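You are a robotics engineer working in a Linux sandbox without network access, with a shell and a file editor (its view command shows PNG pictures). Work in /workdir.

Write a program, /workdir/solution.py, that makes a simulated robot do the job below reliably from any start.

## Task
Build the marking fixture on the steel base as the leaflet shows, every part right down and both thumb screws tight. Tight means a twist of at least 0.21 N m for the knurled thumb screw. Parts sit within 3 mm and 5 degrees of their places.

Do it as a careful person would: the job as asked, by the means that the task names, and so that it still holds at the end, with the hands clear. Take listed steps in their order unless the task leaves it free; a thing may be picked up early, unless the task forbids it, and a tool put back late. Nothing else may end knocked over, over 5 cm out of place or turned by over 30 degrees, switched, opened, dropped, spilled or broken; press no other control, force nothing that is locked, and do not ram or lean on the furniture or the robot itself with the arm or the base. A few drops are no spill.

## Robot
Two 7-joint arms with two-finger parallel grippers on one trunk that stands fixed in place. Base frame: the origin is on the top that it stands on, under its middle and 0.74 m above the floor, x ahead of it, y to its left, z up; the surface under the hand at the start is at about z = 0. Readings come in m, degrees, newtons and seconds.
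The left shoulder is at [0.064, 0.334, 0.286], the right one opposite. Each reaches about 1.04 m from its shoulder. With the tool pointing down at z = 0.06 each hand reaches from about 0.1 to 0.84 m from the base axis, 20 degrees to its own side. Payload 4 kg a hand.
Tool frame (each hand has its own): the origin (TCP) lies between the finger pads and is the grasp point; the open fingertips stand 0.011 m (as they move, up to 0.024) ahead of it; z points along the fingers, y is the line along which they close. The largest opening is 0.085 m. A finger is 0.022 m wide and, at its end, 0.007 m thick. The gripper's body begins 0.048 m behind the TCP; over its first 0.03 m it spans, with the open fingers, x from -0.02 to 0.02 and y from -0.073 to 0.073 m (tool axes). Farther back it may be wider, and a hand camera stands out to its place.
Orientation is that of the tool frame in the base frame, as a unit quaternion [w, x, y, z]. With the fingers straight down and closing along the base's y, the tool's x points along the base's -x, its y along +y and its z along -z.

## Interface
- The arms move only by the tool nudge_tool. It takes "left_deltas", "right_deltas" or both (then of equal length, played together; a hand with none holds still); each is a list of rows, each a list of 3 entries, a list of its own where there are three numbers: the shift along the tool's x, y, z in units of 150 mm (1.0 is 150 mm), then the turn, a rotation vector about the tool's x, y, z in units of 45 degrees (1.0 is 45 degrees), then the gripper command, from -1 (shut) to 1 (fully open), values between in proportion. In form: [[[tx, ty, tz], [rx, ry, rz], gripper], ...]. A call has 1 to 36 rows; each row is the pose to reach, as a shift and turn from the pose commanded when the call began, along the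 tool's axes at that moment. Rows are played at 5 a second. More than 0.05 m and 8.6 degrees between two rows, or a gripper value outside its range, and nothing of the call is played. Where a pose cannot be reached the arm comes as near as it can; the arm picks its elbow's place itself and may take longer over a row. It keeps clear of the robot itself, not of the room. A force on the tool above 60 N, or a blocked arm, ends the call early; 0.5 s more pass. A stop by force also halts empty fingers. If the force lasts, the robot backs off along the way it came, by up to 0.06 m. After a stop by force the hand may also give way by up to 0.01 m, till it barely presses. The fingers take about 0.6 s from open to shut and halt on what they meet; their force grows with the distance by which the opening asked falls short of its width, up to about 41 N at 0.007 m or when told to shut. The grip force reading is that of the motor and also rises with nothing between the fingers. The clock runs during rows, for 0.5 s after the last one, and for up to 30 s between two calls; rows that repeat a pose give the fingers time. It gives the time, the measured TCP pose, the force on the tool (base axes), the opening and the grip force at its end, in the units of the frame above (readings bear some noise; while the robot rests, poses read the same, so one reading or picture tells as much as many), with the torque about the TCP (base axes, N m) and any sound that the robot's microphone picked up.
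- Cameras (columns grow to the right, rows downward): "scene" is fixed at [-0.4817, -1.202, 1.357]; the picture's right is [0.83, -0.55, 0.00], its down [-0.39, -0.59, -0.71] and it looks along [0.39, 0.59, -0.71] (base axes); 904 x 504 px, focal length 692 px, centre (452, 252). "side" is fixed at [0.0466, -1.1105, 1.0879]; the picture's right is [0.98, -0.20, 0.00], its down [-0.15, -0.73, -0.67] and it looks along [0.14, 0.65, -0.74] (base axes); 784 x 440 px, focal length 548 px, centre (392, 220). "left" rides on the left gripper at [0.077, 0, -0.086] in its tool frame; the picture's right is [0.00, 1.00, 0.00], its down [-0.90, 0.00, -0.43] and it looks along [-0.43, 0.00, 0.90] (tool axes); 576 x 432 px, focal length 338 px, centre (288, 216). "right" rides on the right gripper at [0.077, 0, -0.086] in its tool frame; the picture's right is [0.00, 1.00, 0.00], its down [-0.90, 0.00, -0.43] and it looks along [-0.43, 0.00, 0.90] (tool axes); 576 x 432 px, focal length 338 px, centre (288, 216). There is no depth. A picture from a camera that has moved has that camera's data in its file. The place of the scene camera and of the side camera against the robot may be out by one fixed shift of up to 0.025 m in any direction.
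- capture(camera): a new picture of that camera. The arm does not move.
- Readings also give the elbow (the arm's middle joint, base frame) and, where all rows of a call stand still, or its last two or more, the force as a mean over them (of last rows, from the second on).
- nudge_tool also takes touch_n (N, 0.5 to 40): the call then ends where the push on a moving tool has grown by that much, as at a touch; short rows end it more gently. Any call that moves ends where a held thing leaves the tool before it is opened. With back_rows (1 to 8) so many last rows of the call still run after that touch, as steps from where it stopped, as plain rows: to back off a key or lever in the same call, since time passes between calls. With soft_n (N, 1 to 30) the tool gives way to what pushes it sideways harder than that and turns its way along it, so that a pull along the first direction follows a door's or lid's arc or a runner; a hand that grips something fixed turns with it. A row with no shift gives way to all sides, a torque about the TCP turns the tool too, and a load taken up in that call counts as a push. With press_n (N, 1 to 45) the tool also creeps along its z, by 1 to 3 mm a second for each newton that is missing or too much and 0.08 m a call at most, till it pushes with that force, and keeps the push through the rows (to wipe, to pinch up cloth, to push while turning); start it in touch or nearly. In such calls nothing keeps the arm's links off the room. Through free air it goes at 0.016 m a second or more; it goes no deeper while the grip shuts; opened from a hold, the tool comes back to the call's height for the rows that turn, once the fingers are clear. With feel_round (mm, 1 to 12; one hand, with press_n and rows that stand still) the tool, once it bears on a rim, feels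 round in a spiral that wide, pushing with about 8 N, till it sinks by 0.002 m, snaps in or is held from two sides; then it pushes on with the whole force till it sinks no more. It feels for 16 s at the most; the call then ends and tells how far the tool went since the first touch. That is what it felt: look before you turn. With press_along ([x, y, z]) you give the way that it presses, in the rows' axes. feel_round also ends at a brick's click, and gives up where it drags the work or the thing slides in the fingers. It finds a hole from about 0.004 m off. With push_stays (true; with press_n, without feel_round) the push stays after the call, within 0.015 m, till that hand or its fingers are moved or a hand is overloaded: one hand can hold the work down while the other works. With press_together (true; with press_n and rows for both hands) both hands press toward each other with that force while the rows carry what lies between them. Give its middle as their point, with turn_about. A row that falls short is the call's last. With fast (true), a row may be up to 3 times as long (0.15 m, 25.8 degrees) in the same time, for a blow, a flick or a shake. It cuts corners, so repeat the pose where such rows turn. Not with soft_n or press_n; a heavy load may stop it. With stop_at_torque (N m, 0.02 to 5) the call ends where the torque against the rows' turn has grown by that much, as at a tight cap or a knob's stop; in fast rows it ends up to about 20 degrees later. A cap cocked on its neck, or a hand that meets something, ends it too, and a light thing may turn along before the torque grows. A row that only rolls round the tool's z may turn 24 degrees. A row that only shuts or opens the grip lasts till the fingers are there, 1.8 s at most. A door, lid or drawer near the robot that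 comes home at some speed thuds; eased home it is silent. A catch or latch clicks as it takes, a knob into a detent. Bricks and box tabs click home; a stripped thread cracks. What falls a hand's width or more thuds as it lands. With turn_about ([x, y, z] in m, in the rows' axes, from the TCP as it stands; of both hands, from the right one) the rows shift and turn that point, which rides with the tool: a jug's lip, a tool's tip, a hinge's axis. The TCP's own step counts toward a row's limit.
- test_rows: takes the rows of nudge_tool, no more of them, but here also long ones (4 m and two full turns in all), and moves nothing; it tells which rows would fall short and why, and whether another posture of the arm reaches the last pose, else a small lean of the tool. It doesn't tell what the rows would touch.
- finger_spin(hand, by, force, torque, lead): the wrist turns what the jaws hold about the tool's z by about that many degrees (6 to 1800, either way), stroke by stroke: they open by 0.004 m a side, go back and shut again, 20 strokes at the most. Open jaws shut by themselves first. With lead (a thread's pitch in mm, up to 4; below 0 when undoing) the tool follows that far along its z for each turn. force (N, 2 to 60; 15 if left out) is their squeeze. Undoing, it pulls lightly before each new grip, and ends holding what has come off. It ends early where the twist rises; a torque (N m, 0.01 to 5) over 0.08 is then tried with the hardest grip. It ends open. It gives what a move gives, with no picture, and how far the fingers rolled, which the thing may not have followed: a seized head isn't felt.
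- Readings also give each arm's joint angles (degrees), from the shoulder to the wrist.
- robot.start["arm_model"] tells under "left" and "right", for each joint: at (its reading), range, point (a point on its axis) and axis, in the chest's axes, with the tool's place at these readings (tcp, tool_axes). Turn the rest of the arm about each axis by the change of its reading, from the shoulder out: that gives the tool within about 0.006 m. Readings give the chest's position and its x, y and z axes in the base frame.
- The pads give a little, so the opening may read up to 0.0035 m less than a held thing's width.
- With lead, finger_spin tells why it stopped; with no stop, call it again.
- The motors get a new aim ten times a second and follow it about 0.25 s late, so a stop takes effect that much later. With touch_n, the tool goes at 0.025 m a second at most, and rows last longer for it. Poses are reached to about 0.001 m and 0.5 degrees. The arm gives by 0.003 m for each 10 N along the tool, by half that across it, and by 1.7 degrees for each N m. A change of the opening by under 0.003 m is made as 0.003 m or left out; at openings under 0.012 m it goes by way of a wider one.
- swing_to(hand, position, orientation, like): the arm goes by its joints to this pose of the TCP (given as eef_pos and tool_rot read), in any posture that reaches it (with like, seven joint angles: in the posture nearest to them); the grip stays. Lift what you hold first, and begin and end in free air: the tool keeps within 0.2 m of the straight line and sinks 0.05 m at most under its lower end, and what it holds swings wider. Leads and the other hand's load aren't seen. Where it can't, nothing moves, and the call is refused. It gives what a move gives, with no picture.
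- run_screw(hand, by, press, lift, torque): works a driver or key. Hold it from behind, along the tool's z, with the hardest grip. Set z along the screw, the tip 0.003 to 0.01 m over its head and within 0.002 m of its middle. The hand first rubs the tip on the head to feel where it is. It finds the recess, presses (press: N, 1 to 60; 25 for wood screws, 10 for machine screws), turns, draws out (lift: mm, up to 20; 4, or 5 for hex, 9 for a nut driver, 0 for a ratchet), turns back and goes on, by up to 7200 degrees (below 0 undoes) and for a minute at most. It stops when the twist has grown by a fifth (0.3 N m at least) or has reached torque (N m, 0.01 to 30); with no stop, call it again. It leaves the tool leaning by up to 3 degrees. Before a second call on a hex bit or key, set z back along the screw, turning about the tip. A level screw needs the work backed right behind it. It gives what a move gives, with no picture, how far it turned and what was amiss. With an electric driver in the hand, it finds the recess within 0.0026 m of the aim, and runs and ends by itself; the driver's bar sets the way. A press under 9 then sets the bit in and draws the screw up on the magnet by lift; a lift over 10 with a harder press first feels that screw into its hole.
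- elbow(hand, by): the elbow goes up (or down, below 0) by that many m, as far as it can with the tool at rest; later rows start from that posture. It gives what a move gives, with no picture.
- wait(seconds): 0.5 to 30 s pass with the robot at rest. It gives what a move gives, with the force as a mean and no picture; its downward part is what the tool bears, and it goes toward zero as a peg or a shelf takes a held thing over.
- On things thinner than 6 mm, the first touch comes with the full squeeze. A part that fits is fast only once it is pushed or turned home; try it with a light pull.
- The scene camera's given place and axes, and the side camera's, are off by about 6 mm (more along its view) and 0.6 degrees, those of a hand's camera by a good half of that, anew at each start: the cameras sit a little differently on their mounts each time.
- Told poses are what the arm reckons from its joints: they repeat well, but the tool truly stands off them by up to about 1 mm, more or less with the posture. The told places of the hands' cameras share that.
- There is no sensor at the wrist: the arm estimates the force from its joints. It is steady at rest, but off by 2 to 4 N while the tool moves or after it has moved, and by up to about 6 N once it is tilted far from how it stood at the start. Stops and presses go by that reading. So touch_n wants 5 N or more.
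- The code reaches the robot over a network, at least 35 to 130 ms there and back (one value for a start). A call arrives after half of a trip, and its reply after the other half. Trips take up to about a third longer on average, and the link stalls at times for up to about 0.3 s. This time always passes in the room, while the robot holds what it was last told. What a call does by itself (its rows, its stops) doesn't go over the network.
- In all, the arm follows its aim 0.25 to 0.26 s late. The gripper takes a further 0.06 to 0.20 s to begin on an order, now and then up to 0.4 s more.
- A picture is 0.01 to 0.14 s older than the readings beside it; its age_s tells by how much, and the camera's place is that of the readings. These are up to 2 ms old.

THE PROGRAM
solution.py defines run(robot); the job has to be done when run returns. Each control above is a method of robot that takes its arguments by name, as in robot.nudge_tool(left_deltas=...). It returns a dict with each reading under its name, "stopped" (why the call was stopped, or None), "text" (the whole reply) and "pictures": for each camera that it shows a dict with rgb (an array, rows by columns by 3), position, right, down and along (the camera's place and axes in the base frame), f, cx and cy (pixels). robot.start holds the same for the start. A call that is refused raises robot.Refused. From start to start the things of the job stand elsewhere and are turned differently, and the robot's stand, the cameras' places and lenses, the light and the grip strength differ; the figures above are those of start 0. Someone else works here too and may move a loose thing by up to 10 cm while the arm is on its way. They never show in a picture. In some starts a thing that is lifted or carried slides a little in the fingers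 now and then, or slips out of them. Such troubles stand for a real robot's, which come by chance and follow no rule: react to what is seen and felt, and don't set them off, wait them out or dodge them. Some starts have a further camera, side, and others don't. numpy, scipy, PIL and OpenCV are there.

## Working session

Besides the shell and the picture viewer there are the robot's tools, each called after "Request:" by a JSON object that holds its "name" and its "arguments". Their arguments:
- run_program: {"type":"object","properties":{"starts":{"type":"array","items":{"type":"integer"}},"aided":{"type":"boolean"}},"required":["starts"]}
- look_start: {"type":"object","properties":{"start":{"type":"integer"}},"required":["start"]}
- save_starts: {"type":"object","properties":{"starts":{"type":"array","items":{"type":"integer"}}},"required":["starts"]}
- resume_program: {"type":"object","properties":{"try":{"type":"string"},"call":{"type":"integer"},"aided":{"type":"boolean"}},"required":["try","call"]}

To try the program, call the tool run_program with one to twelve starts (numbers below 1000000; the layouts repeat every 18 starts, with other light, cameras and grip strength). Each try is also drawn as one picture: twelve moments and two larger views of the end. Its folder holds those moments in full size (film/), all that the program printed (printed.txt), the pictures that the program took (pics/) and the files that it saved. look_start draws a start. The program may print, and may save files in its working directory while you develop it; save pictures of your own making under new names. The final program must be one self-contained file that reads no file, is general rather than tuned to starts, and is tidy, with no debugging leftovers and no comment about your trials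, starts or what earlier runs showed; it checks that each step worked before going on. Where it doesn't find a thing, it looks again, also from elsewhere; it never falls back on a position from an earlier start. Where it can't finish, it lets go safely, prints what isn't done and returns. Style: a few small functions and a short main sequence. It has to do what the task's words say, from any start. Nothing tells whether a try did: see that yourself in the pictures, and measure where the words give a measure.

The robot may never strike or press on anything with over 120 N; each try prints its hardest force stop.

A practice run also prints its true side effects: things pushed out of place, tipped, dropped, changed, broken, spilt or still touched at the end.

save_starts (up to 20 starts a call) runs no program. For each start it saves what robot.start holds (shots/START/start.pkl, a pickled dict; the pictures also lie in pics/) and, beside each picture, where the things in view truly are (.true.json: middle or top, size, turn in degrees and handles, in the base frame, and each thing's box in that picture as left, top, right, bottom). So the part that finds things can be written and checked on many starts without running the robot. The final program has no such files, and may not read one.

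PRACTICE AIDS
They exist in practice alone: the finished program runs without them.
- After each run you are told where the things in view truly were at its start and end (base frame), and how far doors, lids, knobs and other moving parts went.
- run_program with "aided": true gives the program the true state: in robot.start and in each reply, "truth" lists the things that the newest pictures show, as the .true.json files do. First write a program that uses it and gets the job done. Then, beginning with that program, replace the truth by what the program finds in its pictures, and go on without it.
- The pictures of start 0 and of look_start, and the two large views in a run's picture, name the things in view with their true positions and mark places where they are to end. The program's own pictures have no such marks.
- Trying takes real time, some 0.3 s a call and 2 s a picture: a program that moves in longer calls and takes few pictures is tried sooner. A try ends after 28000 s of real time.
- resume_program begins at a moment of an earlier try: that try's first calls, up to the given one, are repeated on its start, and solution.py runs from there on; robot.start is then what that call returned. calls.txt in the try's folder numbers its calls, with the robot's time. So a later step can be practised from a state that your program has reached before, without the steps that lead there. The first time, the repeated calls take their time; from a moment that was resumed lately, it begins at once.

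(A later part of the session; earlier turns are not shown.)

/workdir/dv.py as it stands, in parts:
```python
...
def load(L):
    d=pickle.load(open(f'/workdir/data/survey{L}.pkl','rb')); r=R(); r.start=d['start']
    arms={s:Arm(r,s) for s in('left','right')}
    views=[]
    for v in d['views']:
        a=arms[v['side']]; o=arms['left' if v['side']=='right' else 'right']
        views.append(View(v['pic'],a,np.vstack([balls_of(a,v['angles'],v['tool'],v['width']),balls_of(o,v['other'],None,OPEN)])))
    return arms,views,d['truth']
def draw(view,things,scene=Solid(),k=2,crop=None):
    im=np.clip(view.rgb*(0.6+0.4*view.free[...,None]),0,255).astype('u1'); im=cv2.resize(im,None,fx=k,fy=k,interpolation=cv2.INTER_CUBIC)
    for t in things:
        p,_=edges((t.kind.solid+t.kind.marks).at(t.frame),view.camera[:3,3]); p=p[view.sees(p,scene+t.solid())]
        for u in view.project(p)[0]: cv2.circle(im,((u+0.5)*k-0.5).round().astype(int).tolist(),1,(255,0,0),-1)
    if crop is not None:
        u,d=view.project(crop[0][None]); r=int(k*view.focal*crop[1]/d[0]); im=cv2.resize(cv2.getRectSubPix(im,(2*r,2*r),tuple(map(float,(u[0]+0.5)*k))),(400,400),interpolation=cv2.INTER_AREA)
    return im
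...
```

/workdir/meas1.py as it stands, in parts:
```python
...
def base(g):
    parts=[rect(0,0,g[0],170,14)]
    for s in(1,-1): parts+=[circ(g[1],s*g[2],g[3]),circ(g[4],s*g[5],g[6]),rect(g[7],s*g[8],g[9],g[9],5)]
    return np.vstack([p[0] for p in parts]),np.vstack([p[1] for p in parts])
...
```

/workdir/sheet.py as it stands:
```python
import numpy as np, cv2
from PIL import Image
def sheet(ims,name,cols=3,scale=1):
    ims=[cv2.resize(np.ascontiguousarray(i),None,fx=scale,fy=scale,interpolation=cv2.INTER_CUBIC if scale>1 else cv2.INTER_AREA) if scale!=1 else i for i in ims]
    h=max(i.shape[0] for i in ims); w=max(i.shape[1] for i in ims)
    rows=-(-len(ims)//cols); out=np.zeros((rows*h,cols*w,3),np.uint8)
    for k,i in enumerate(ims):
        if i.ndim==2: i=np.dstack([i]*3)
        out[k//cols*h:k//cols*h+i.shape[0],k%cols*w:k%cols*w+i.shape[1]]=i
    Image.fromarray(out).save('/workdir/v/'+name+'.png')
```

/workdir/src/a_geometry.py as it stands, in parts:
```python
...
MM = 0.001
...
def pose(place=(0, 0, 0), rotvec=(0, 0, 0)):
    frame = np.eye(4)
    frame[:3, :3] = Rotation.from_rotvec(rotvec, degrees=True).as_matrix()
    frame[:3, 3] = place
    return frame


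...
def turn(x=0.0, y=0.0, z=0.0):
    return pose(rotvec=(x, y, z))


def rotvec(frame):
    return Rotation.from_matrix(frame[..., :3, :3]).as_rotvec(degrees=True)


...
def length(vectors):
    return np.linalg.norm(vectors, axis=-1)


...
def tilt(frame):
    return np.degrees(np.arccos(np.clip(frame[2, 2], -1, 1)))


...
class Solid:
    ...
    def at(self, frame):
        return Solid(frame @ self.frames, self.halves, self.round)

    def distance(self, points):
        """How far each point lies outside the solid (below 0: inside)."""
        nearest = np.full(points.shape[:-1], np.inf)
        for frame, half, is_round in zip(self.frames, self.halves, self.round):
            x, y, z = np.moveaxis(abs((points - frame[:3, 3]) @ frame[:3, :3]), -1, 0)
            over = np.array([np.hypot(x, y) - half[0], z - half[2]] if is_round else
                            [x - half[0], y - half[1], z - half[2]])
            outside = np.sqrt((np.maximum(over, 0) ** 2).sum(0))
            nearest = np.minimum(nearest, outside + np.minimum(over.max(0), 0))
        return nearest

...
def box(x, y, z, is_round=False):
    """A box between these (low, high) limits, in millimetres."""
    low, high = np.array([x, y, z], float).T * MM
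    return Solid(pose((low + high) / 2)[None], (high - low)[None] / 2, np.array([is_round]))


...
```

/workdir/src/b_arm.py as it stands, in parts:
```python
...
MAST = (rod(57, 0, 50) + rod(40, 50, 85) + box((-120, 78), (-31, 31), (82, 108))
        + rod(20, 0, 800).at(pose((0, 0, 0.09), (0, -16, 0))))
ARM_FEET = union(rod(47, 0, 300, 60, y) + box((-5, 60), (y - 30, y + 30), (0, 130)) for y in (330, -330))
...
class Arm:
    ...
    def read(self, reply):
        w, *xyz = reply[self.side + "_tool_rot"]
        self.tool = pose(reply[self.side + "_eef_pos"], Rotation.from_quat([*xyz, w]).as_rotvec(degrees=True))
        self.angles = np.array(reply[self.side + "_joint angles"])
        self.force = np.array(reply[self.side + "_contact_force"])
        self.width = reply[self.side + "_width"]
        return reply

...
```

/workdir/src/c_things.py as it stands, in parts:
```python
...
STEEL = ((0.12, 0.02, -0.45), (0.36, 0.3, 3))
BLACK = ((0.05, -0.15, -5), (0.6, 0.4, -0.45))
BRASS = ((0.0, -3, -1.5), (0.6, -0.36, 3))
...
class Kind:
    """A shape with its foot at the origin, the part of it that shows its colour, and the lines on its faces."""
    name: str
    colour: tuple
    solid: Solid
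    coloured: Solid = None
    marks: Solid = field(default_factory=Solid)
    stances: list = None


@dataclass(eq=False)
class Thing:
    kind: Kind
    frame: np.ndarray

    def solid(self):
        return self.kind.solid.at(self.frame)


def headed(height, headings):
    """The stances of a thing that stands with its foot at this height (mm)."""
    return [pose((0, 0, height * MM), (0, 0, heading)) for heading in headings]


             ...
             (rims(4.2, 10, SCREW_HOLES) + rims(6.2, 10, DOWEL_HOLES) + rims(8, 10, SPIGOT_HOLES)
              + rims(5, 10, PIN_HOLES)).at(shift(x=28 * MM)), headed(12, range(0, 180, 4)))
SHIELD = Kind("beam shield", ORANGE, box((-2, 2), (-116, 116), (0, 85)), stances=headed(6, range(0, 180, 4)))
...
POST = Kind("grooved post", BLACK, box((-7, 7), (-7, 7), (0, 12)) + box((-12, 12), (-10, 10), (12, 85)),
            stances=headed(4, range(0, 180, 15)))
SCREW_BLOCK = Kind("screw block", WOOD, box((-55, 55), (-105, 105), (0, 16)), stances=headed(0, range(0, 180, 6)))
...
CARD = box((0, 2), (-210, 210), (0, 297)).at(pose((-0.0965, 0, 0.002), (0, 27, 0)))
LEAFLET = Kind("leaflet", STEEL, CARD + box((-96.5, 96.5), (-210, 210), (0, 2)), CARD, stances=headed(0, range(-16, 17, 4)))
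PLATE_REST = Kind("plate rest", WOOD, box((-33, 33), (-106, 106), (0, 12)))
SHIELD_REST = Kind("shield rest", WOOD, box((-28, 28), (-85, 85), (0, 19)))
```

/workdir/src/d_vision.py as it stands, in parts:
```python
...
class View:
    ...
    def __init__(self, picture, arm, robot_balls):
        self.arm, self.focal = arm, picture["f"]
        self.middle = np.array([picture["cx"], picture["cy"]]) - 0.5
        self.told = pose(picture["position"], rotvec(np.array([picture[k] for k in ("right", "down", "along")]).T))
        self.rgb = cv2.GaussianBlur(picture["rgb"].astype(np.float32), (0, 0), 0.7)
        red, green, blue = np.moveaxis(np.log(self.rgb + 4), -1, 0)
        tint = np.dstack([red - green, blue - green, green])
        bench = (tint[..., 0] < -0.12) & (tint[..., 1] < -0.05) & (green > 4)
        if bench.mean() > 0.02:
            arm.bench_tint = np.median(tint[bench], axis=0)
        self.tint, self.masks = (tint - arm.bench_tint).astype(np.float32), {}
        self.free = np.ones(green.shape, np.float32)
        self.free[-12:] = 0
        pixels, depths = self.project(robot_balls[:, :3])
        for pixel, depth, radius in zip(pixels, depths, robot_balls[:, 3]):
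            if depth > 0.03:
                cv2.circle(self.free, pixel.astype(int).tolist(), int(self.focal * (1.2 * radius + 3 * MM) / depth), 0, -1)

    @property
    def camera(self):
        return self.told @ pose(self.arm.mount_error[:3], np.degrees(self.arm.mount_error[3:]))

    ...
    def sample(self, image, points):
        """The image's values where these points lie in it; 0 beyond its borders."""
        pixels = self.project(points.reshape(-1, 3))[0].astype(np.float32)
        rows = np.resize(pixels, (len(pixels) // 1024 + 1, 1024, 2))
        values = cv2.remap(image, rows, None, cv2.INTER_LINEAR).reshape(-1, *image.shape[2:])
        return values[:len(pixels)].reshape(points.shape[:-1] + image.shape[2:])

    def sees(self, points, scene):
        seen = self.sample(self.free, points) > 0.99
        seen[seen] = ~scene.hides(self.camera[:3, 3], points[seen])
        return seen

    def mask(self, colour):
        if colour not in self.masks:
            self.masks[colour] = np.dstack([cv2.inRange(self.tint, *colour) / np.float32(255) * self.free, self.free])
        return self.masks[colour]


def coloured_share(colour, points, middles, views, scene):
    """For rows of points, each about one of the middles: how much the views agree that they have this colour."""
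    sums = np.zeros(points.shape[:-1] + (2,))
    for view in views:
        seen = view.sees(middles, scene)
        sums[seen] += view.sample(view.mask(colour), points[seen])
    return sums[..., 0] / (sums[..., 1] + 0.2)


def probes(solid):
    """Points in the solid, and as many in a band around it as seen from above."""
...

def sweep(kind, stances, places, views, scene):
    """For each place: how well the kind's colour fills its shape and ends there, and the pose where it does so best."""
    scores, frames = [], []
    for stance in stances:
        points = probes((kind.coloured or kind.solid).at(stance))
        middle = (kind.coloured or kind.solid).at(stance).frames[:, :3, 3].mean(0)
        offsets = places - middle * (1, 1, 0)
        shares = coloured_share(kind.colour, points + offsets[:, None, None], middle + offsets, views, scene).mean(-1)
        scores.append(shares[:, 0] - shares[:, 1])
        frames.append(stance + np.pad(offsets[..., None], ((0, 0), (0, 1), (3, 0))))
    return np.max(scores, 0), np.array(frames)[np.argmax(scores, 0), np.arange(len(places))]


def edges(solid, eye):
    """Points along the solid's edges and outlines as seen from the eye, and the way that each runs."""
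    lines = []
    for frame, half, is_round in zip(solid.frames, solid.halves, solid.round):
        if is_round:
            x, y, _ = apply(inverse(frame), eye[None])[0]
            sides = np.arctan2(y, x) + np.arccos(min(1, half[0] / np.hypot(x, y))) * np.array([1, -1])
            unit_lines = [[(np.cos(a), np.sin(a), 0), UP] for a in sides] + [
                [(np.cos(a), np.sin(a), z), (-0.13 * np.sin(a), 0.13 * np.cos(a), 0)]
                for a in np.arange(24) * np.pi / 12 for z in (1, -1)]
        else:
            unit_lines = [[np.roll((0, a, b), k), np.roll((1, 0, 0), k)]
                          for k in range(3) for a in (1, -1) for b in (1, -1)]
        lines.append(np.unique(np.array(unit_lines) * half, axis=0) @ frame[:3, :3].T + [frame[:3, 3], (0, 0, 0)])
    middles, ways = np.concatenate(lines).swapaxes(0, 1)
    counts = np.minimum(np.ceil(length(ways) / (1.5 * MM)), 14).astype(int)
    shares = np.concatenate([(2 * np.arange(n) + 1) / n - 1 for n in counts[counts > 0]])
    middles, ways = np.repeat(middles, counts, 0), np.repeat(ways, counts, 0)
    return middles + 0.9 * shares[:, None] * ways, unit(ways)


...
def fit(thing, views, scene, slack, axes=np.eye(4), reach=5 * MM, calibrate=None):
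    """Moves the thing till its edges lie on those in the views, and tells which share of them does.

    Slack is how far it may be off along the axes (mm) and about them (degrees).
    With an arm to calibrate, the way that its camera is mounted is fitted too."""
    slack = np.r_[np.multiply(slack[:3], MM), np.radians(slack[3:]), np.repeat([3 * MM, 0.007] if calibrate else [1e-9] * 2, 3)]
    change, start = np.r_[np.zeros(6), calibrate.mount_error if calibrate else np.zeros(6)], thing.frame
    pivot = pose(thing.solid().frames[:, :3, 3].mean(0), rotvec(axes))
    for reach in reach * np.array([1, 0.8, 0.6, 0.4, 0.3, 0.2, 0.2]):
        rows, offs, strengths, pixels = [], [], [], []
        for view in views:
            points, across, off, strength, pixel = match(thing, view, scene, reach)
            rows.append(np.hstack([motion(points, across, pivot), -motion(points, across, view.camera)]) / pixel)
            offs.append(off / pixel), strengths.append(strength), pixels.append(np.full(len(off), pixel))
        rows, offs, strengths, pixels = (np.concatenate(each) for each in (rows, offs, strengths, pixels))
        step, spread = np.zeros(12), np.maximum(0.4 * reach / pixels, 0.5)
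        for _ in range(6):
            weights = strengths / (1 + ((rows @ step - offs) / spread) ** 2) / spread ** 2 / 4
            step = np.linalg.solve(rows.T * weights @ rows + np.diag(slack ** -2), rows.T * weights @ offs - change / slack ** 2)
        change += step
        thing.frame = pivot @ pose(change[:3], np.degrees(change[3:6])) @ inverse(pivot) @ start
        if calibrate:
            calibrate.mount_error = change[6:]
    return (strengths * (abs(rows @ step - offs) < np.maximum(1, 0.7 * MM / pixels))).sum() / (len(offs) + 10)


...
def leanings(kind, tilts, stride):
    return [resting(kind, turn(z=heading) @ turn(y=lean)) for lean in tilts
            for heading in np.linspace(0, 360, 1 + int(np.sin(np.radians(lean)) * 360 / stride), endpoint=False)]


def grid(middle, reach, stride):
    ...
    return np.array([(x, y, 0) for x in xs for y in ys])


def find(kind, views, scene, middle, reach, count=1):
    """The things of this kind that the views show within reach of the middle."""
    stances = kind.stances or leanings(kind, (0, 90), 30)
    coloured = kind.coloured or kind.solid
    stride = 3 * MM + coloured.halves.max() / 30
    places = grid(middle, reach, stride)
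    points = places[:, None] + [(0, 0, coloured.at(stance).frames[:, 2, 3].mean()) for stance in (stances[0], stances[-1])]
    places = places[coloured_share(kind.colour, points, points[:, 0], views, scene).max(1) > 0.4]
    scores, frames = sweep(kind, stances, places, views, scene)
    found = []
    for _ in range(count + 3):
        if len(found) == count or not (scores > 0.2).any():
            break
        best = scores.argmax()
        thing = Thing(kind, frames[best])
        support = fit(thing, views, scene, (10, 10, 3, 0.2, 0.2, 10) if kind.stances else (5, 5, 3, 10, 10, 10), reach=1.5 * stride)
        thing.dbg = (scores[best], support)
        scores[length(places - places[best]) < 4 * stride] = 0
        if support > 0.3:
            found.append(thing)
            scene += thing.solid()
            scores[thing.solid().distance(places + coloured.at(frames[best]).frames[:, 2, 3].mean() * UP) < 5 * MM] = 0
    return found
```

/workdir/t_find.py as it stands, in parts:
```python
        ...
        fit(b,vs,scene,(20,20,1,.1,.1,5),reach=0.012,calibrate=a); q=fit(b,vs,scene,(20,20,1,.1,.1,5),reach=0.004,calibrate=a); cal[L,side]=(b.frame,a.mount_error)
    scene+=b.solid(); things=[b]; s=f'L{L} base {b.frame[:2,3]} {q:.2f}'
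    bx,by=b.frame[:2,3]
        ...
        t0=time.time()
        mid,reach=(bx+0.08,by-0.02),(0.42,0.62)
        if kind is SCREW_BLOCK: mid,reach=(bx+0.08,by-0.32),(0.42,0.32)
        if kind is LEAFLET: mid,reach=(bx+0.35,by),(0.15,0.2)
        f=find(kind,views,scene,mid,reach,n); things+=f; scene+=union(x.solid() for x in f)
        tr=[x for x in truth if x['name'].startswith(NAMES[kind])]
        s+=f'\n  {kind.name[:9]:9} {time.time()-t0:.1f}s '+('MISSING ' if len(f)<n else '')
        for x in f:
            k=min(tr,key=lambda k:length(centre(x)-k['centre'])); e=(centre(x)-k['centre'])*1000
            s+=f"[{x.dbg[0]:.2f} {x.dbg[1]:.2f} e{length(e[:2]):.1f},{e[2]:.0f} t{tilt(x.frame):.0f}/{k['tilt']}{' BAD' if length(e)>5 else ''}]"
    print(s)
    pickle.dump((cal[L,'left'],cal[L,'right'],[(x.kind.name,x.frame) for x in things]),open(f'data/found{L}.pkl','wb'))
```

```bash
cd /workdir && sed -i '/^def grid/d' dv.py && export OMP_NUM_THREADS=1 && python t_find.py 5 0
```

```text
L5 base [ 0.2919 -0.0046] 0.95
  leaflet   0.3s [0.35 0.59 e43.1,4 t0/0 BAD]
  beam shie 0.5s [0.32 0.82 e1.3,2 t0/0]
  nest plat 1.1s [0.86 0.90 e0.7,1 t0/0]
  screw blo 0.8s [0.82 0.88 e0.8,3 t0/0]
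  spigot bl 1.0s [0.91 0.95 e1.0,0 t0/0]
  grooved p 0.9s [0.54 0.72 e1.3,-0 t0/0][0.37 0.40 e169.6,3 t0/0 BAD]
  spigot    5.0s [0.81 0.76 e1.7,-1 t2/0][0.65 0.76 e1.7,-1 t3/0][0.55 0.75 e0.7,2 t6/0]
  thumb scr 2.3s [0.59 0.52 e15.9,0 t86/90 BAD][0.56 0.37 e94.7,-1 t84/90 BAD]
  brass pin 2.4s [0.58 0.81 e0.2,1 t1/0][0.52 0.79 e0.6,1 t1/0][0.40 0.83 e0.9,1 t2/0]
  dowel     8.2s [0.80 0.78 e0.3,3 t1/0][0.76 0.77 e1.1,2 t1/0]
L0 base [ 0.1918 -0.1556] 0.94
  leaflet   0.2s [0.48 0.30 e11.0,-1 t0/0 BAD]
  beam shie 0.5s [0.29 0.49 e30.6,0 t0/0 BAD]
  nest plat 0.9s [0.84 0.95 e1.7,0 t0/0]
  screw blo 0.8s [0.86 0.93 e0.5,1 t0/0]
  spigot bl 0.9s [0.89 0.84 e1.9,1 t0/0]
  grooved p 1.1s [0.62 0.49 e139.3,-1 t0/0 BAD][0.37 0.38 e148.2,1 t0/0 BAD]
  spigot    4.0s [0.85 0.86 e1.9,0 t1/0][0.78 0.71 e2.2,-0 t0/0][0.70 0.80 e2.3,-1 t3/0]
  thumb scr 3.1s MISSING 
  brass pin 1.9s [0.56 0.83 e1.6,1 t1/0][0.45 0.55 e5.7,-12 t91/47 BAD][0.36 0.82 e1.1,0 t1/0]
  dowel     6.4s [0.88 0.79 e0.8,1 t1/0][0.84 0.77 e0.8,1 t0/0]
```

```bash
cd /workdir && cat > t_mask.py <<'EOF'
from dv import *
L=int(sys.argv[1]); arms,views,truth=load(L)
cl,cr,th=pickle.load(open(f'data/found{L}.pkl','rb')); arms['left'].mount_error=cl[1]; arms['right'].mount_error=cr[1]
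K={k.name:k for k in (BASE,PLATE,SHIELD,DOWEL,SCREW,SPIGOT,PIN,POST,SCREW_BLOCK,SPIGOT_BLOCK,LEAFLET)}
th=[Thing(K[n],f) for n,f in th]
ims=[]
for i in map(int,sys.argv[2:]):
    v=views[i]; ims.append(draw(v,th,k=1))
    m=np.zeros(v.rgb.shape,'u1')
    for c,col in ((STEEL,(200,200,200)),(BLACK,(255,0,255)),(BRASS,(255,255,0)),(WOOD,(150,100,50)),(ORANGE,(255,100,0)),(BLUE,(0,0,255))): m[v.mask(c)[...,0]>0.5]=col
    ims.append(m)
sheet(ims,'mask',cols=4,scale=0.85)
EOF
python t_mask.py 0 0 1 4 5 8 10
```

```text
(no output)
```

View /workdir/v/mask.png

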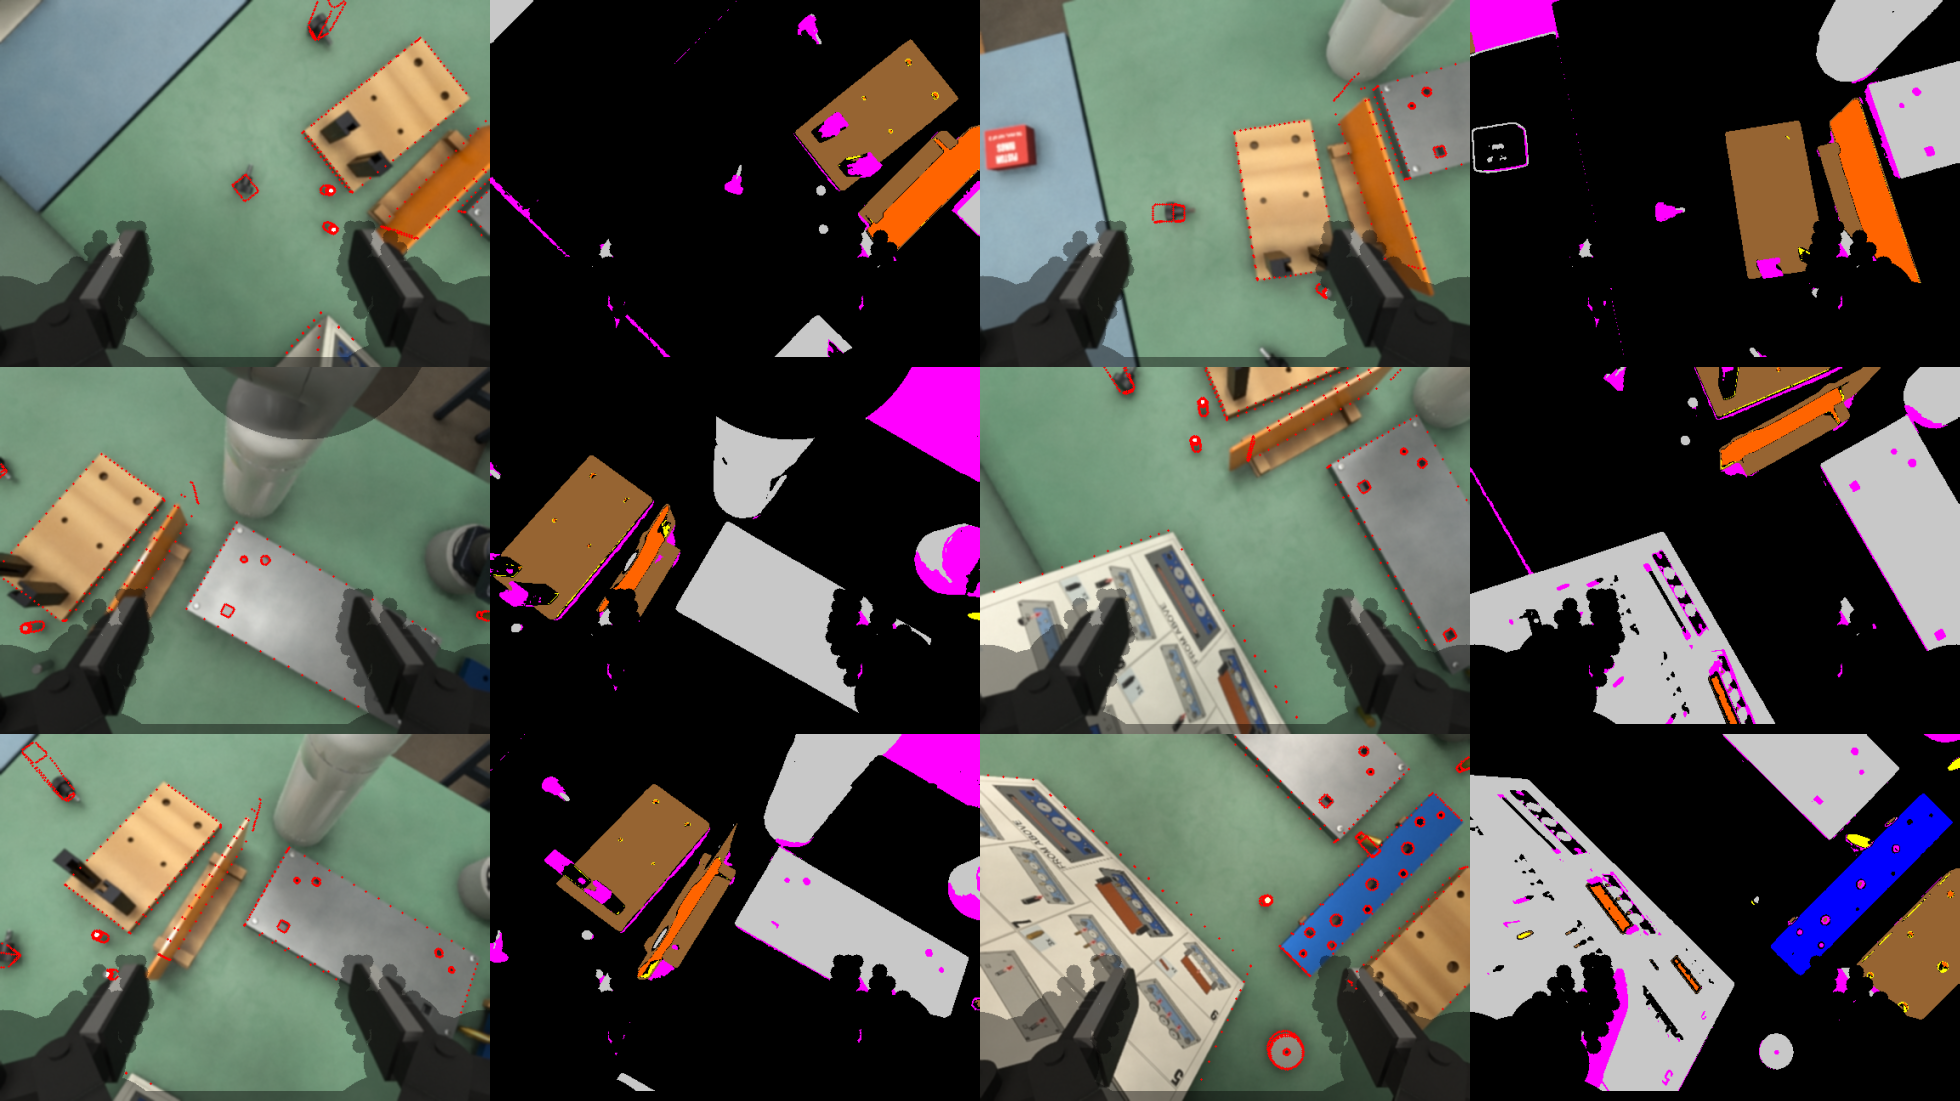

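```bash
cd /workdir && python - <<'EOF'
s=open('src/d_vision.py').read()
i=s.index('def find(')
s=s[:i]+'''def find(kind, views, scene, middle, reach, count=1, stances=None):
    """The things of this kind that the views show within reach of the middle, the surest first."""
    stances = stances or kind.stances or leanings(kind, (0, 90), 30)
    coloured = kind.coloured or kind.solid
    stride = 3 * MM + coloured.halves.max() / 30
    places = grid(middle, reach, stride)
    points = places[:, None] + [(0, 0, coloured.at(stance).middle()[2]) for stance in (stances[0], stances[-1])]
    shares = coloured_share(kind.colour, points, points[:, 0], views, scene)
    places = places[shares.max(1) > 0.3]
    scores, frames = sweep(kind, stances, places, views, scene)
    rated = []
    for _ in range(count + 3):
        if not (scores > 0.15).any():
            break
        best = scores.argmax()
        for twist in kind.twins:
            thing = Thing(kind, frames[best] @ turn(z=twist))
            slack = (20, 20, 3, 0.2, 0.2, 10) if kind.stances else (5, 5, 3, 10, 10, 10)
            support = fit(thing, views, scene, slack, reach=2 * stride)
            thing.dbg = (scores[best], support)
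            rated.append((support + scores[best] / 2, thing))
        scores[length(places - places[best]) < 3 * stride] = 0
    found = []
    for rating, thing in sorted(rated, key=lambda pair: -pair[0]):
        if rating > 0.6 and all(other.solid().distance(thing.solid().middle()) > 4 * MM for other in found):
            found.append(thing)
    return found


'''
s=s.replace('''        middle = (kind.coloured or kind.solid).at(stance).frames[:, :3, 3].mean(0)''','''        middle = (kind.coloured or kind.solid).at(stance).middle()''')
s=s.replace("pose(thing.solid().frames[:, :3, 3].mean(0), rotvec(axes))","pose(thing.solid().middle(), rotvec(axes))")
s=s.replace("return sums[..., 0] / (sums[..., 1] + 0.2)","return (sums[..., 0] / (sums[..., 1] + 0.2)) ** 1.5")
s=s.replace('''cv2.circle(self.free, pixel.astype(int).tolist(), int(self.focal * (1.2 * radius + 3 * MM) / depth), 0, -1)
''','''cv2.circle(self.free, pixel.astype(int).tolist(), int(self.focal * (1.1 * radius + 2 * MM) / depth), 0, -1)
        self.free = cv2.morphologyEx(self.free, cv2.MORPH_OPEN, np.ones((25, 25)))
''')
open('src/d_vision.py','w').write(s)
s=open('src/a_geometry.py').read()
s=s.replace('''    def distance(self, points):''','''    def middle(self):
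        return np.average(self.frames[:, :3, 3], 0, self.halves.prod(1))

    def distance(self, points):''')
open('src/a_geometry.py','w').write(s)
s=open('src/c_things.py').read()
s=s.replace('''    stances: list = None
''','''    stances: list = None
    twins: tuple = (0,)
''')
s=s.replace("headed(12, range(0, 180, 4)))","headed(12, range(0, 180, 4)), (0, 180))")
s=s.replace('''            stances=headed(4, range(0, 180, 15)))''','''            box((-12, 12), (-10, 10), (70, 85)), stances=headed(4, range(0, 180, 20)), twins=(0, 90))''')
s=s.replace("BLACK = ((0.05, -0.15, -5), (0.6, 0.4, -0.45))","BLACK = ((0.05, -0.3, -5), (0.7, 0.4, -0.45))")
open('src/c_things.py','w').write(s)
s=open('t_find.py').read()
s=s.replace("f=find(kind,views,scene,mid,reach,n);","fa=find(kind,views,scene,mid,reach,n); f=fa[:n];")
s=s.replace("    print(s)","    print(s,flush=True)").replace('''' BAD' if length(e)>5 else ''}]"
''','''' BAD' if length(e)>5 else ''}]"
        if len(fa)>n: s+=f' next {fa[n].dbg[0]:.2f} {fa[n].dbg[1]:.2f}'
''')
open('t_find.py','w').write(s)
EOF
export OMP_NUM_THREADS=1; python t_find.py 0 1 2 3 4 5 6 7 8 > /tmp/a.txt 2>&1 & python t_find.py 9 10 11 12 13 14 15 16 17 > /tmp/b.txt 2>&1; wait; cat /tmp/a.txt /tmp/b.txt > /tmp/f.txt; head -22 /tmp/f.txt; grep -E "^L|BAD|MISS|Error" /tmp/f.txt | cut -c1-170
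```

```text
L0 base [ 0.1919 -0.1556] 0.93
  leaflet   0.5s [0.45 0.83 e0.8,1 t0/0] next 0.42 0.84
  beam shie 0.8s [0.32 0.84 e0.3,0 t0/0]
  nest plat 4.4s [0.81 0.95 e1.7,1 t0/0]
  screw blo 1.3s [0.82 0.93 e0.7,1 t0/0]
  spigot bl 1.3s [0.87 0.82 e2.1,1 t0/0]
  grooved p 2.2s [0.65 0.87 e0.7,0 t0/0][0.54 0.89 e0.9,0 t0/0] next 0.55 0.50
  spigot    5.7s [0.84 0.85 e1.8,0 t1/0][0.69 0.80 e2.2,-1 t3/0][0.76 0.72 e2.4,-0 t1/0] next 0.44 0.47
  thumb scr 3.5s [0.68 0.71 e0.2,2 t92/90][0.69 0.46 e17.2,3 t99/90 BAD] next 0.67 0.40
  brass pin 3.1s [0.62 0.83 e1.5,1 t1/0][0.29 0.84 e1.0,-0 t1/0][0.40 0.47 e4.0,-6 t78/47 BAD]
  dowel     8.3s [0.86 0.80 e0.9,1 t1/0][0.81 0.81 e0.9,1 t1/0]
L1 base [0.2922 0.0447] 0.95
  leaflet   0.5s MISSING 
  beam shie 0.7s [0.30 0.86 e0.7,0 t0/0]
  nest plat 4.2s [0.76 0.84 e1.9,1 t0/0]
  screw blo 1.0s [0.78 0.92 e0.4,1 t0/0]
  spigot bl 1.1s [0.84 0.88 e1.6,1 t0/0]
  grooved p 1.6s [0.63 0.90 e0.4,0 t0/0][0.52 0.85 e0.1,-1 t0/0] next 0.54 0.50
  spigot    5.4s [0.67 0.80 e1.4,-1 t1/0][0.79 0.73 e2.4,1 t2/0][0.76 0.72 e2.2,-0 t4/0] next 0.44 0.39
  thumb scr 2.7s [0.70 0.74 e0.1,0 t88/90][0.46 0.60 e842.9,-0 t99/90 BAD] next 0.62 0.42
  brass pin 2.9s [0.50 0.80 e0.7,-3 t2/0][0.57 0.70 e1.2,-0 t1/0][0.36 0.52 e13.6,-10 t108/0 BAD]
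  dowel     10.0s [0.66 0.82 e0.5,1 t1/0][0.68 0.56 e270.0,-2 t4/0 BAD] next 0.63 0.55
L0 base [ 0.1919 -0.1556] 0.93
  thumb scr 3.5s [0.68 0.71 e0.2,2 t92/90][0.69 0.46 e17.2,3 t99/90 BAD] next 0.67 0.40
  brass pin 3.1s [0.62 0.83 e1.5,1 t1/0][0.29 0.84 e1.0,-0 t1/0][0.40 0.47 e4.0,-6 t78/47 BAD]
L1 base [0.2922 0.0447] 0.95
  leaflet   0.5s MISSING 
  thumb scr 2.7s [0.70 0.74 e0.1,0 t88/90][0.46 0.60 e842.9,-0 t99/90 BAD] next 0.62 0.42
  brass pin 2.9s [0.50 0.80 e0.7,-3 t2/0][0.57 0.70 e1.2,-0 t1/0][0.36 0.52 e13.6,-10 t108/0 BAD]
  dowel     10.0s [0.66 0.82 e0.5,1 t1/0][0.68 0.56 e270.0,-2 t4/0 BAD] next 0.63 0.55
L2 base [ 0.2923 -0.0551] 0.96
  leaflet   0.5s [0.33 0.48 e97.0,5 t0/0 BAD]
  thumb scr 2.8s [0.67 0.81 e0.9,-1 t86/90][0.64 0.40 e20.0,1 t95/90 BAD]
L3 base [ 0.291  -0.0049] 0.93
  leaflet   0.6s [0.33 0.53 e51.7,4 t0/0 BAD] next 0.32 0.52
ValueError: min() iterable argument is empty
L9 base [ 0.292  -0.0545] 0.95
  leaflet   0.4s [0.29 0.59 e54.6,-1 t0/0 BAD] next 0.30 0.58
  thumb scr 2.9s [0.63 0.78 e0.3,1 t96/102][0.55 0.35 e146.7,-9 t86/0 BAD] next 0.49 0.36
ValueError: min() iterable argument is empty
```

```bash
cd /workdir && cat > t_ortho.py <<'EOF'
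from dv import *
ims=[]
for L in (0,1,13,11,7,16):
    arms,views,truth=load(L); scene=MAST+ARM_FEET
    b=find(BASE,views,scene,(0.3,0),(0.2,0.3))[0]
    for side,a in arms.items():
        vs=[v for v in views if v.arm is a]
        fit(b,vs,scene,(20,20,1,.1,.1,5),reach=0.012,calibrate=a); q=fit(b,vs,scene,(20,20,1,.1,.1,5),reach=0.004,calibrate=a)
    bx,by=b.frame[:2,3]
    X,Y=np.meshgrid(np.arange(0.6,-0.45,-0.0025),np.arange(0.75,-0.8,-0.0025),indexing='ij')
    P=np.stack([X+bx,Y+by,0*X],-1); st=[]
    for v in views:
        c=v.sample(v.rgb,P); c[v.sample(v.free,P)<0.99]=np.nan; st.append(c)
    import warnings; warnings.simplefilter('ignore')
    im=np.nan_to_num(np.nanmedian(st,0)).clip(0,255).astype('u1')
    for x in (0.5,-0.35): im[int((0.6-x)/0.0025),::4]=(255,0,0)
    for y in (0.6,-0.6): im[::4,int((0.75-y)/0.0025)]=(255,0,0)
    ims.append(im)
sheet(ims,'ortho',cols=3)
EOF
python t_ortho.py
```

```text
(no output)
```

View /workdir/v/ortho.png

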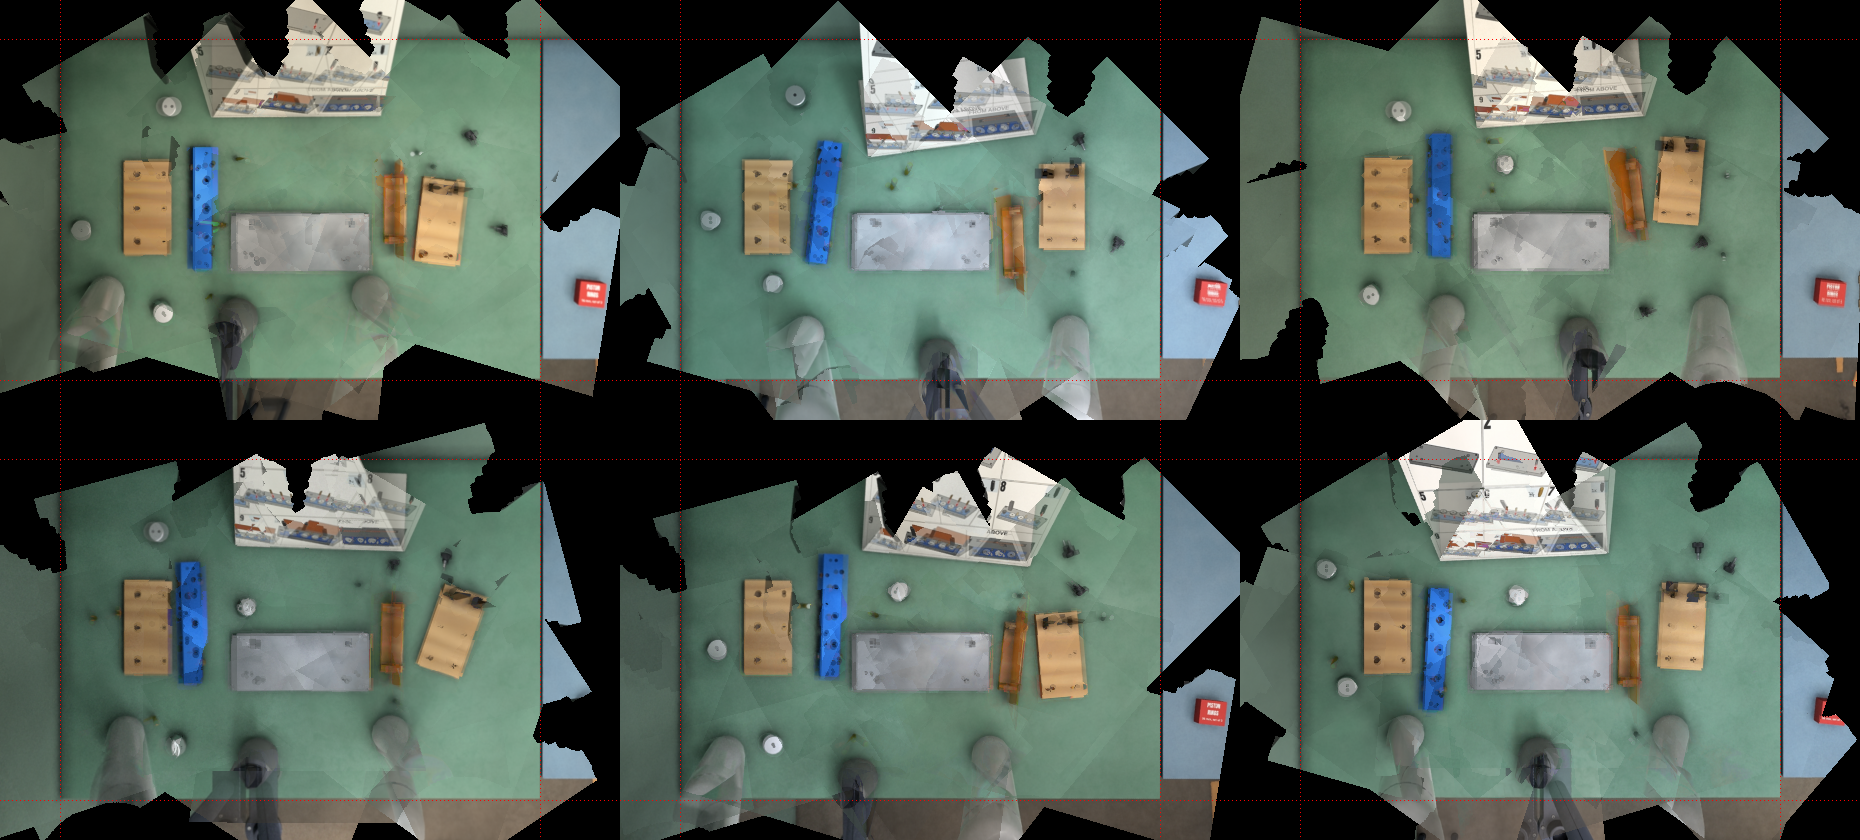

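```bash
cd /workdir && python - <<'EOF'
s=open('src/d_vision.py').read()
i=s.index('def sweep('); j=s.index('def edges(')
s=s[:i]+'''def sweep(kind, stances, places, views, scene):
    """For each stance at each place: how well the kind's colour fills its shape and ends there, and that pose."""
    scores, frames = [], []
    for stance in stances:
        coloured = kind.coloured.at(stance)
        offsets = places - coloured.middle() * (1, 1, 0)
        shares = coloured_share(kind.colour, probes(coloured) + offsets[:, None, None], coloured.middle() + offsets,
                                views, scene).mean(-1)
        scores.append(shares[:, 0] - shares[:, 1])
        frames.append(stance + np.pad(offsets[..., None], ((0, 0), (0, 1), (3, 0))))
    return np.array(scores), np.array(frames)


'''+s[j:]
i=s.index('def find(')
s=s[:i]+'''def nearest_views(views, point, scene, count=5):
    """The views that show this point best."""
    showing = [view for view in views if view.sees(point[None], scene)[0]]
    return sorted(showing, key=lambda view: length(view.camera[:3, 3] - point))[:count]


def identify(kind, frame, score, views, scene):
    """The thing that a match of its colour at about this pose stands for, fitted to its edges and rated."""
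    middle = kind.coloured.at(frame).middle()
    views = nearest_views(views, middle, scene)
    if kind.stances:
        guesses, slack = [(score, frame @ turn(z=twist)) for twist in kind.twins], (30, 30, 3, 0.2, 0.2, 10)
    else:
        stances = leanings(kind, range(0, 181, 30), 30) + headed(4, [0])
        scores, frames = sweep(kind, stances, grid(middle, 9 * MM, 3 * MM), views, scene)
        guesses, slack = [], (5, 5, 3, 15, 15, 15)
        for index in np.argsort(-scores.max(1) - [0.1 * (tilt(stance).round() % 90 == 0) for stance in stances]):
            if len(guesses) < 5 and all(stances[index][:3, 2] @ guess[:3, 2] < 0.8 for _, guess in guesses):
                guesses.append((scores[index].max(), frames[index, scores[index].argmax()]))
    things = [Thing(kind, guess) for _, guess in guesses]
    for (score, _), thing in zip(guesses, things):
        sup = fit(thing, views, scene, slack, reach=5 * MM + kind.solid.halves.max() / 15) if views else 0
        thing.dbg = (score, sup)
        thing.rating = sup + score / 3
    return max(things, key=lambda thing: thing.rating)


def find(kind, views, scene, middle, reach, count=1):
    """The things of this kind that the views seem to show within reach of the middle, the surest first."""
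    stances = kind.stances or leanings(kind, (0, 90), 45)
    stride = 3 * MM + kind.coloured.halves.max() / 30
    places = grid(middle, reach, stride)
    points = places[:, None] + [(0, 0, kind.coloured.at(stance).middle()[2]) for stance in (stances[0], stances[-1])]
    places = places[coloured_share(kind.colour, points, points[:, 0], views, scene).max(1) > 0.3]
    scores, frames = sweep(kind, stances, places, views, scene)
    found = []
    while len(found) < count + 2 and (scores > 0.15).any():
        best = np.unravel_index(scores.argmax(), scores.shape)
        found.append(identify(kind, frames[best], scores[best], views, scene))
        scores[:, length(places - places[best[1]]) < 5 * stride] = 0
    found.sort(key=lambda thing: -thing.rating)
    return [thing for index, thing in enumerate(found)
            if all(other.solid().distance(thing.solid().middle()) > 5 * MM for other in found[:index])]


'''
open('src/d_vision.py','w').write(s)
s=open('src/c_things.py').read()
s=s.replace('''    twins: tuple = (0,)
''','''    twins: tuple = (0,)

    def __post_init__(self):
        self.coloured = self.coloured or self.solid
''').replace('''    frame: np.ndarray

''','''    frame: np.ndarray
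    rating: float = 1.0

''')
s=s.replace("(0, 2)), CARD, stances=headed(0, range(-16, 17, 4)))","(0, 2)),\n               box((-96, -80), (-210, 210), (0, 15)), stances=headed(0, range(-16, 17, 3)))")
open('src/c_things.py','w').write(s)
s=open('t_find.py').read()
s=s.replace("mid,reach=(bx+0.08,by-0.02),(0.42,0.62)","mid,reach=(bx+0.08,by),(0.415,0.59)").replace("(bx+0.08,by-0.32),(0.42,0.32)","(bx+0.08,by-0.3),(0.42,0.3)").replace("(bx+0.35,by),(0.15,0.2)","(bx+0.3,by),(0.12,0.15)")
s=s.replace("scene+=b.solid();","scene+=b.solid()+box((505,600),(-900,900),(0,1000)).at(b.frame)+box((-900,900),(600,700),(0,1000)).at(b.frame);")
s=s.replace("        for x in f:\n","        for x in f if tr else []:\n")
open('t_find.py','w').write(s)
EOF
cat > tf.sh <<'EOF'
export OMP_NUM_THREADS=1; python t_find.py 0 1 2 3 4 5 6 7 8 > /tmp/a.txt 2>&1 & python t_find.py 9 10 11 12 13 14 15 16 17 > /tmp/b.txt 2>&1; wait; cat /tmp/a.txt /tmp/b.txt > /tmp/f.txt; head -11 /tmp/f.txt; grep -E "^L|BAD|MISS|Error" /tmp/f.txt | sed 's/ base.*//' | cut -c1-170
EOF
sh tf.sh
```

```text
L0 base [ 0.1919 -0.1556] 0.94
  leaflet   0.2s [0.48 0.72 e32.9,1 t0/0 BAD] next 0.49 0.55
  beam shie 0.7s [0.33 0.89 e0.5,0 t0/0]
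  nest plat 1.7s [0.83 0.95 e1.7,0 t0/0]
  screw blo 1.1s [0.82 0.93 e0.6,1 t0/0]
  spigot bl 1.2s [0.84 0.82 e2.1,1 t0/0]
  grooved p 1.5s [0.67 0.86 e0.6,-0 t0/0][0.55 0.87 e1.0,-0 t0/0] next 0.50 0.53
  spigot    6.6s [0.83 0.84 e1.8,0 t1/0][0.83 0.80 e2.4,-1 t3/0][0.83 0.72 e2.3,-0 t0/0] next 0.36 0.31
  thumb scr 3.6s [0.68 0.74 e0.2,1 t92/90][0.71 0.49 e20.2,-3 t52/90 BAD] next 0.45 0.49
  brass pin 3.7s [0.58 0.84 e1.6,1 t1/0][0.57 0.77 e2.0,-1 t45/47][0.28 0.84 e1.0,-0 t1/0]
  dowel     8.2s [0.75 0.82 e0.9,1 t0/0][0.81 0.79 e0.9,0 t1/0] next 0.40 0.81
L0
  leaflet   0.2s [0.48 0.72 e32.9,1 t0/0 BAD] next 0.49 0.55
  thumb scr 3.6s [0.68 0.74 e0.2,1 t92/90][0.71 0.49 e20.2,-3 t52/90 BAD] next 0.45 0.49
L1
  dowel     8.4s [0.76 0.79 e0.5,-0 t1/0][0.41 0.77 e304.2,-7 t112/0 BAD] next 0.64 0.48
L2
  thumb scr 3.6s [0.67 0.80 e1.3,-1 t86/90][0.75 0.50 e15.0,-4 t64/90 BAD] next 0.50 0.38
L3
  leaflet   0.2s [0.54 0.69 e11.5,3 t0/0 BAD] next 0.45 0.70
L4
  spigot    5.9s [0.76 0.76 e4.5,-4 t9/0 BAD][0.72 0.77 e5.3,3 t28/0 BAD][0.84 0.72 e0.9,0 t2/0] next 0.47 0.27
  thumb scr 3.5s [0.58 0.80 e0.7,2 t91/90][0.47 0.73 e276.2,2 t100/90 BAD] next 0.54 0.47
L5
  leaflet   0.2s [0.50 0.69 e50.1,1 t0/0 BAD] next 0.50 0.64
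  thumb scr 3.6s [0.79 0.70 e2.7,6 t103/90 BAD][0.58 0.67 e1.3,3 t91/90] next 0.34 0.41
L6
  leaflet   0.2s [0.52 0.62 e17.7,-0 t0/0 BAD] next 0.51 0.56
  dowel     8.5s [0.67 0.74 e0.4,1 t0/0][0.42 0.75 e323.3,-9 t108/0 BAD] next 0.76 0.49
L7
  beam shie 0.7s [0.31 0.62 e30.2,0 t0/0 BAD]
  thumb scr 3.5s [0.61 0.79 e1.1,2 t92/90][0.74 0.61 e0.8,5 t107/90 BAD] next 0.53 0.36
L8
  nest plat 1.7s [0.65 0.27 e10.1,1 t0/0 BAD]
  dowel     7.1s [0.73 0.76 e1.2,2 t1/0][0.42 0.79 e336.3,-2 t133/0 BAD] next 0.66 0.64
L9
  thumb scr 3.2s [0.63 0.79 e0.3,1 t97/102][0.55 0.58 e844.1,-8 t100/0 BAD] next 0.51 0.48
  dowel     8.2s [0.78 0.75 e1.0,0 t2/0][0.50 0.72 e97.0,-7 t101/0 BAD] next 0.72 0.63
L10
  spigot    6.5s [0.90 0.80 e1.4,1 t2/0][0.83 0.76 e0.6,0 t2/0][0.43 0.43 e377.9,-1 t10/0 BAD] next 0.47 0.30
L11
L12
  leaflet   0.2s [0.50 0.75 e43.3,2 t0/0 BAD] next 0.44 0.72
L13
  thumb scr 4.0s [0.72 0.80 e0.3,1 t91/90][0.75 0.68 e7.5,-7 t44/90 BAD] next 0.56 0.32
  dowel     9.0s [0.72 0.81 e0.7,0 t0/0][0.83 0.66 e5.5,2 t20/0 BAD] next 0.42 0.67
L14
L15
L16
  leaflet   0.2s [0.47 0.70 e55.7,1 t0/0 BAD] next 0.46 0.60
  dowel     8.2s [0.70 0.86 e0.3,0 t1/0][0.42 0.86 e586.9,-9 t103/0 BAD] next 0.72 0.73
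L17
  leaflet   0.2s [0.49 0.71 e32.5,4 t0/0 BAD] next 0.43 0.61
  thumb scr 3.0s [0.80 0.59 e6.8,-6 t48/99 BAD][0.26 0.58 e328.9,-4 t5/0 BAD] next 0.31 0.29
```

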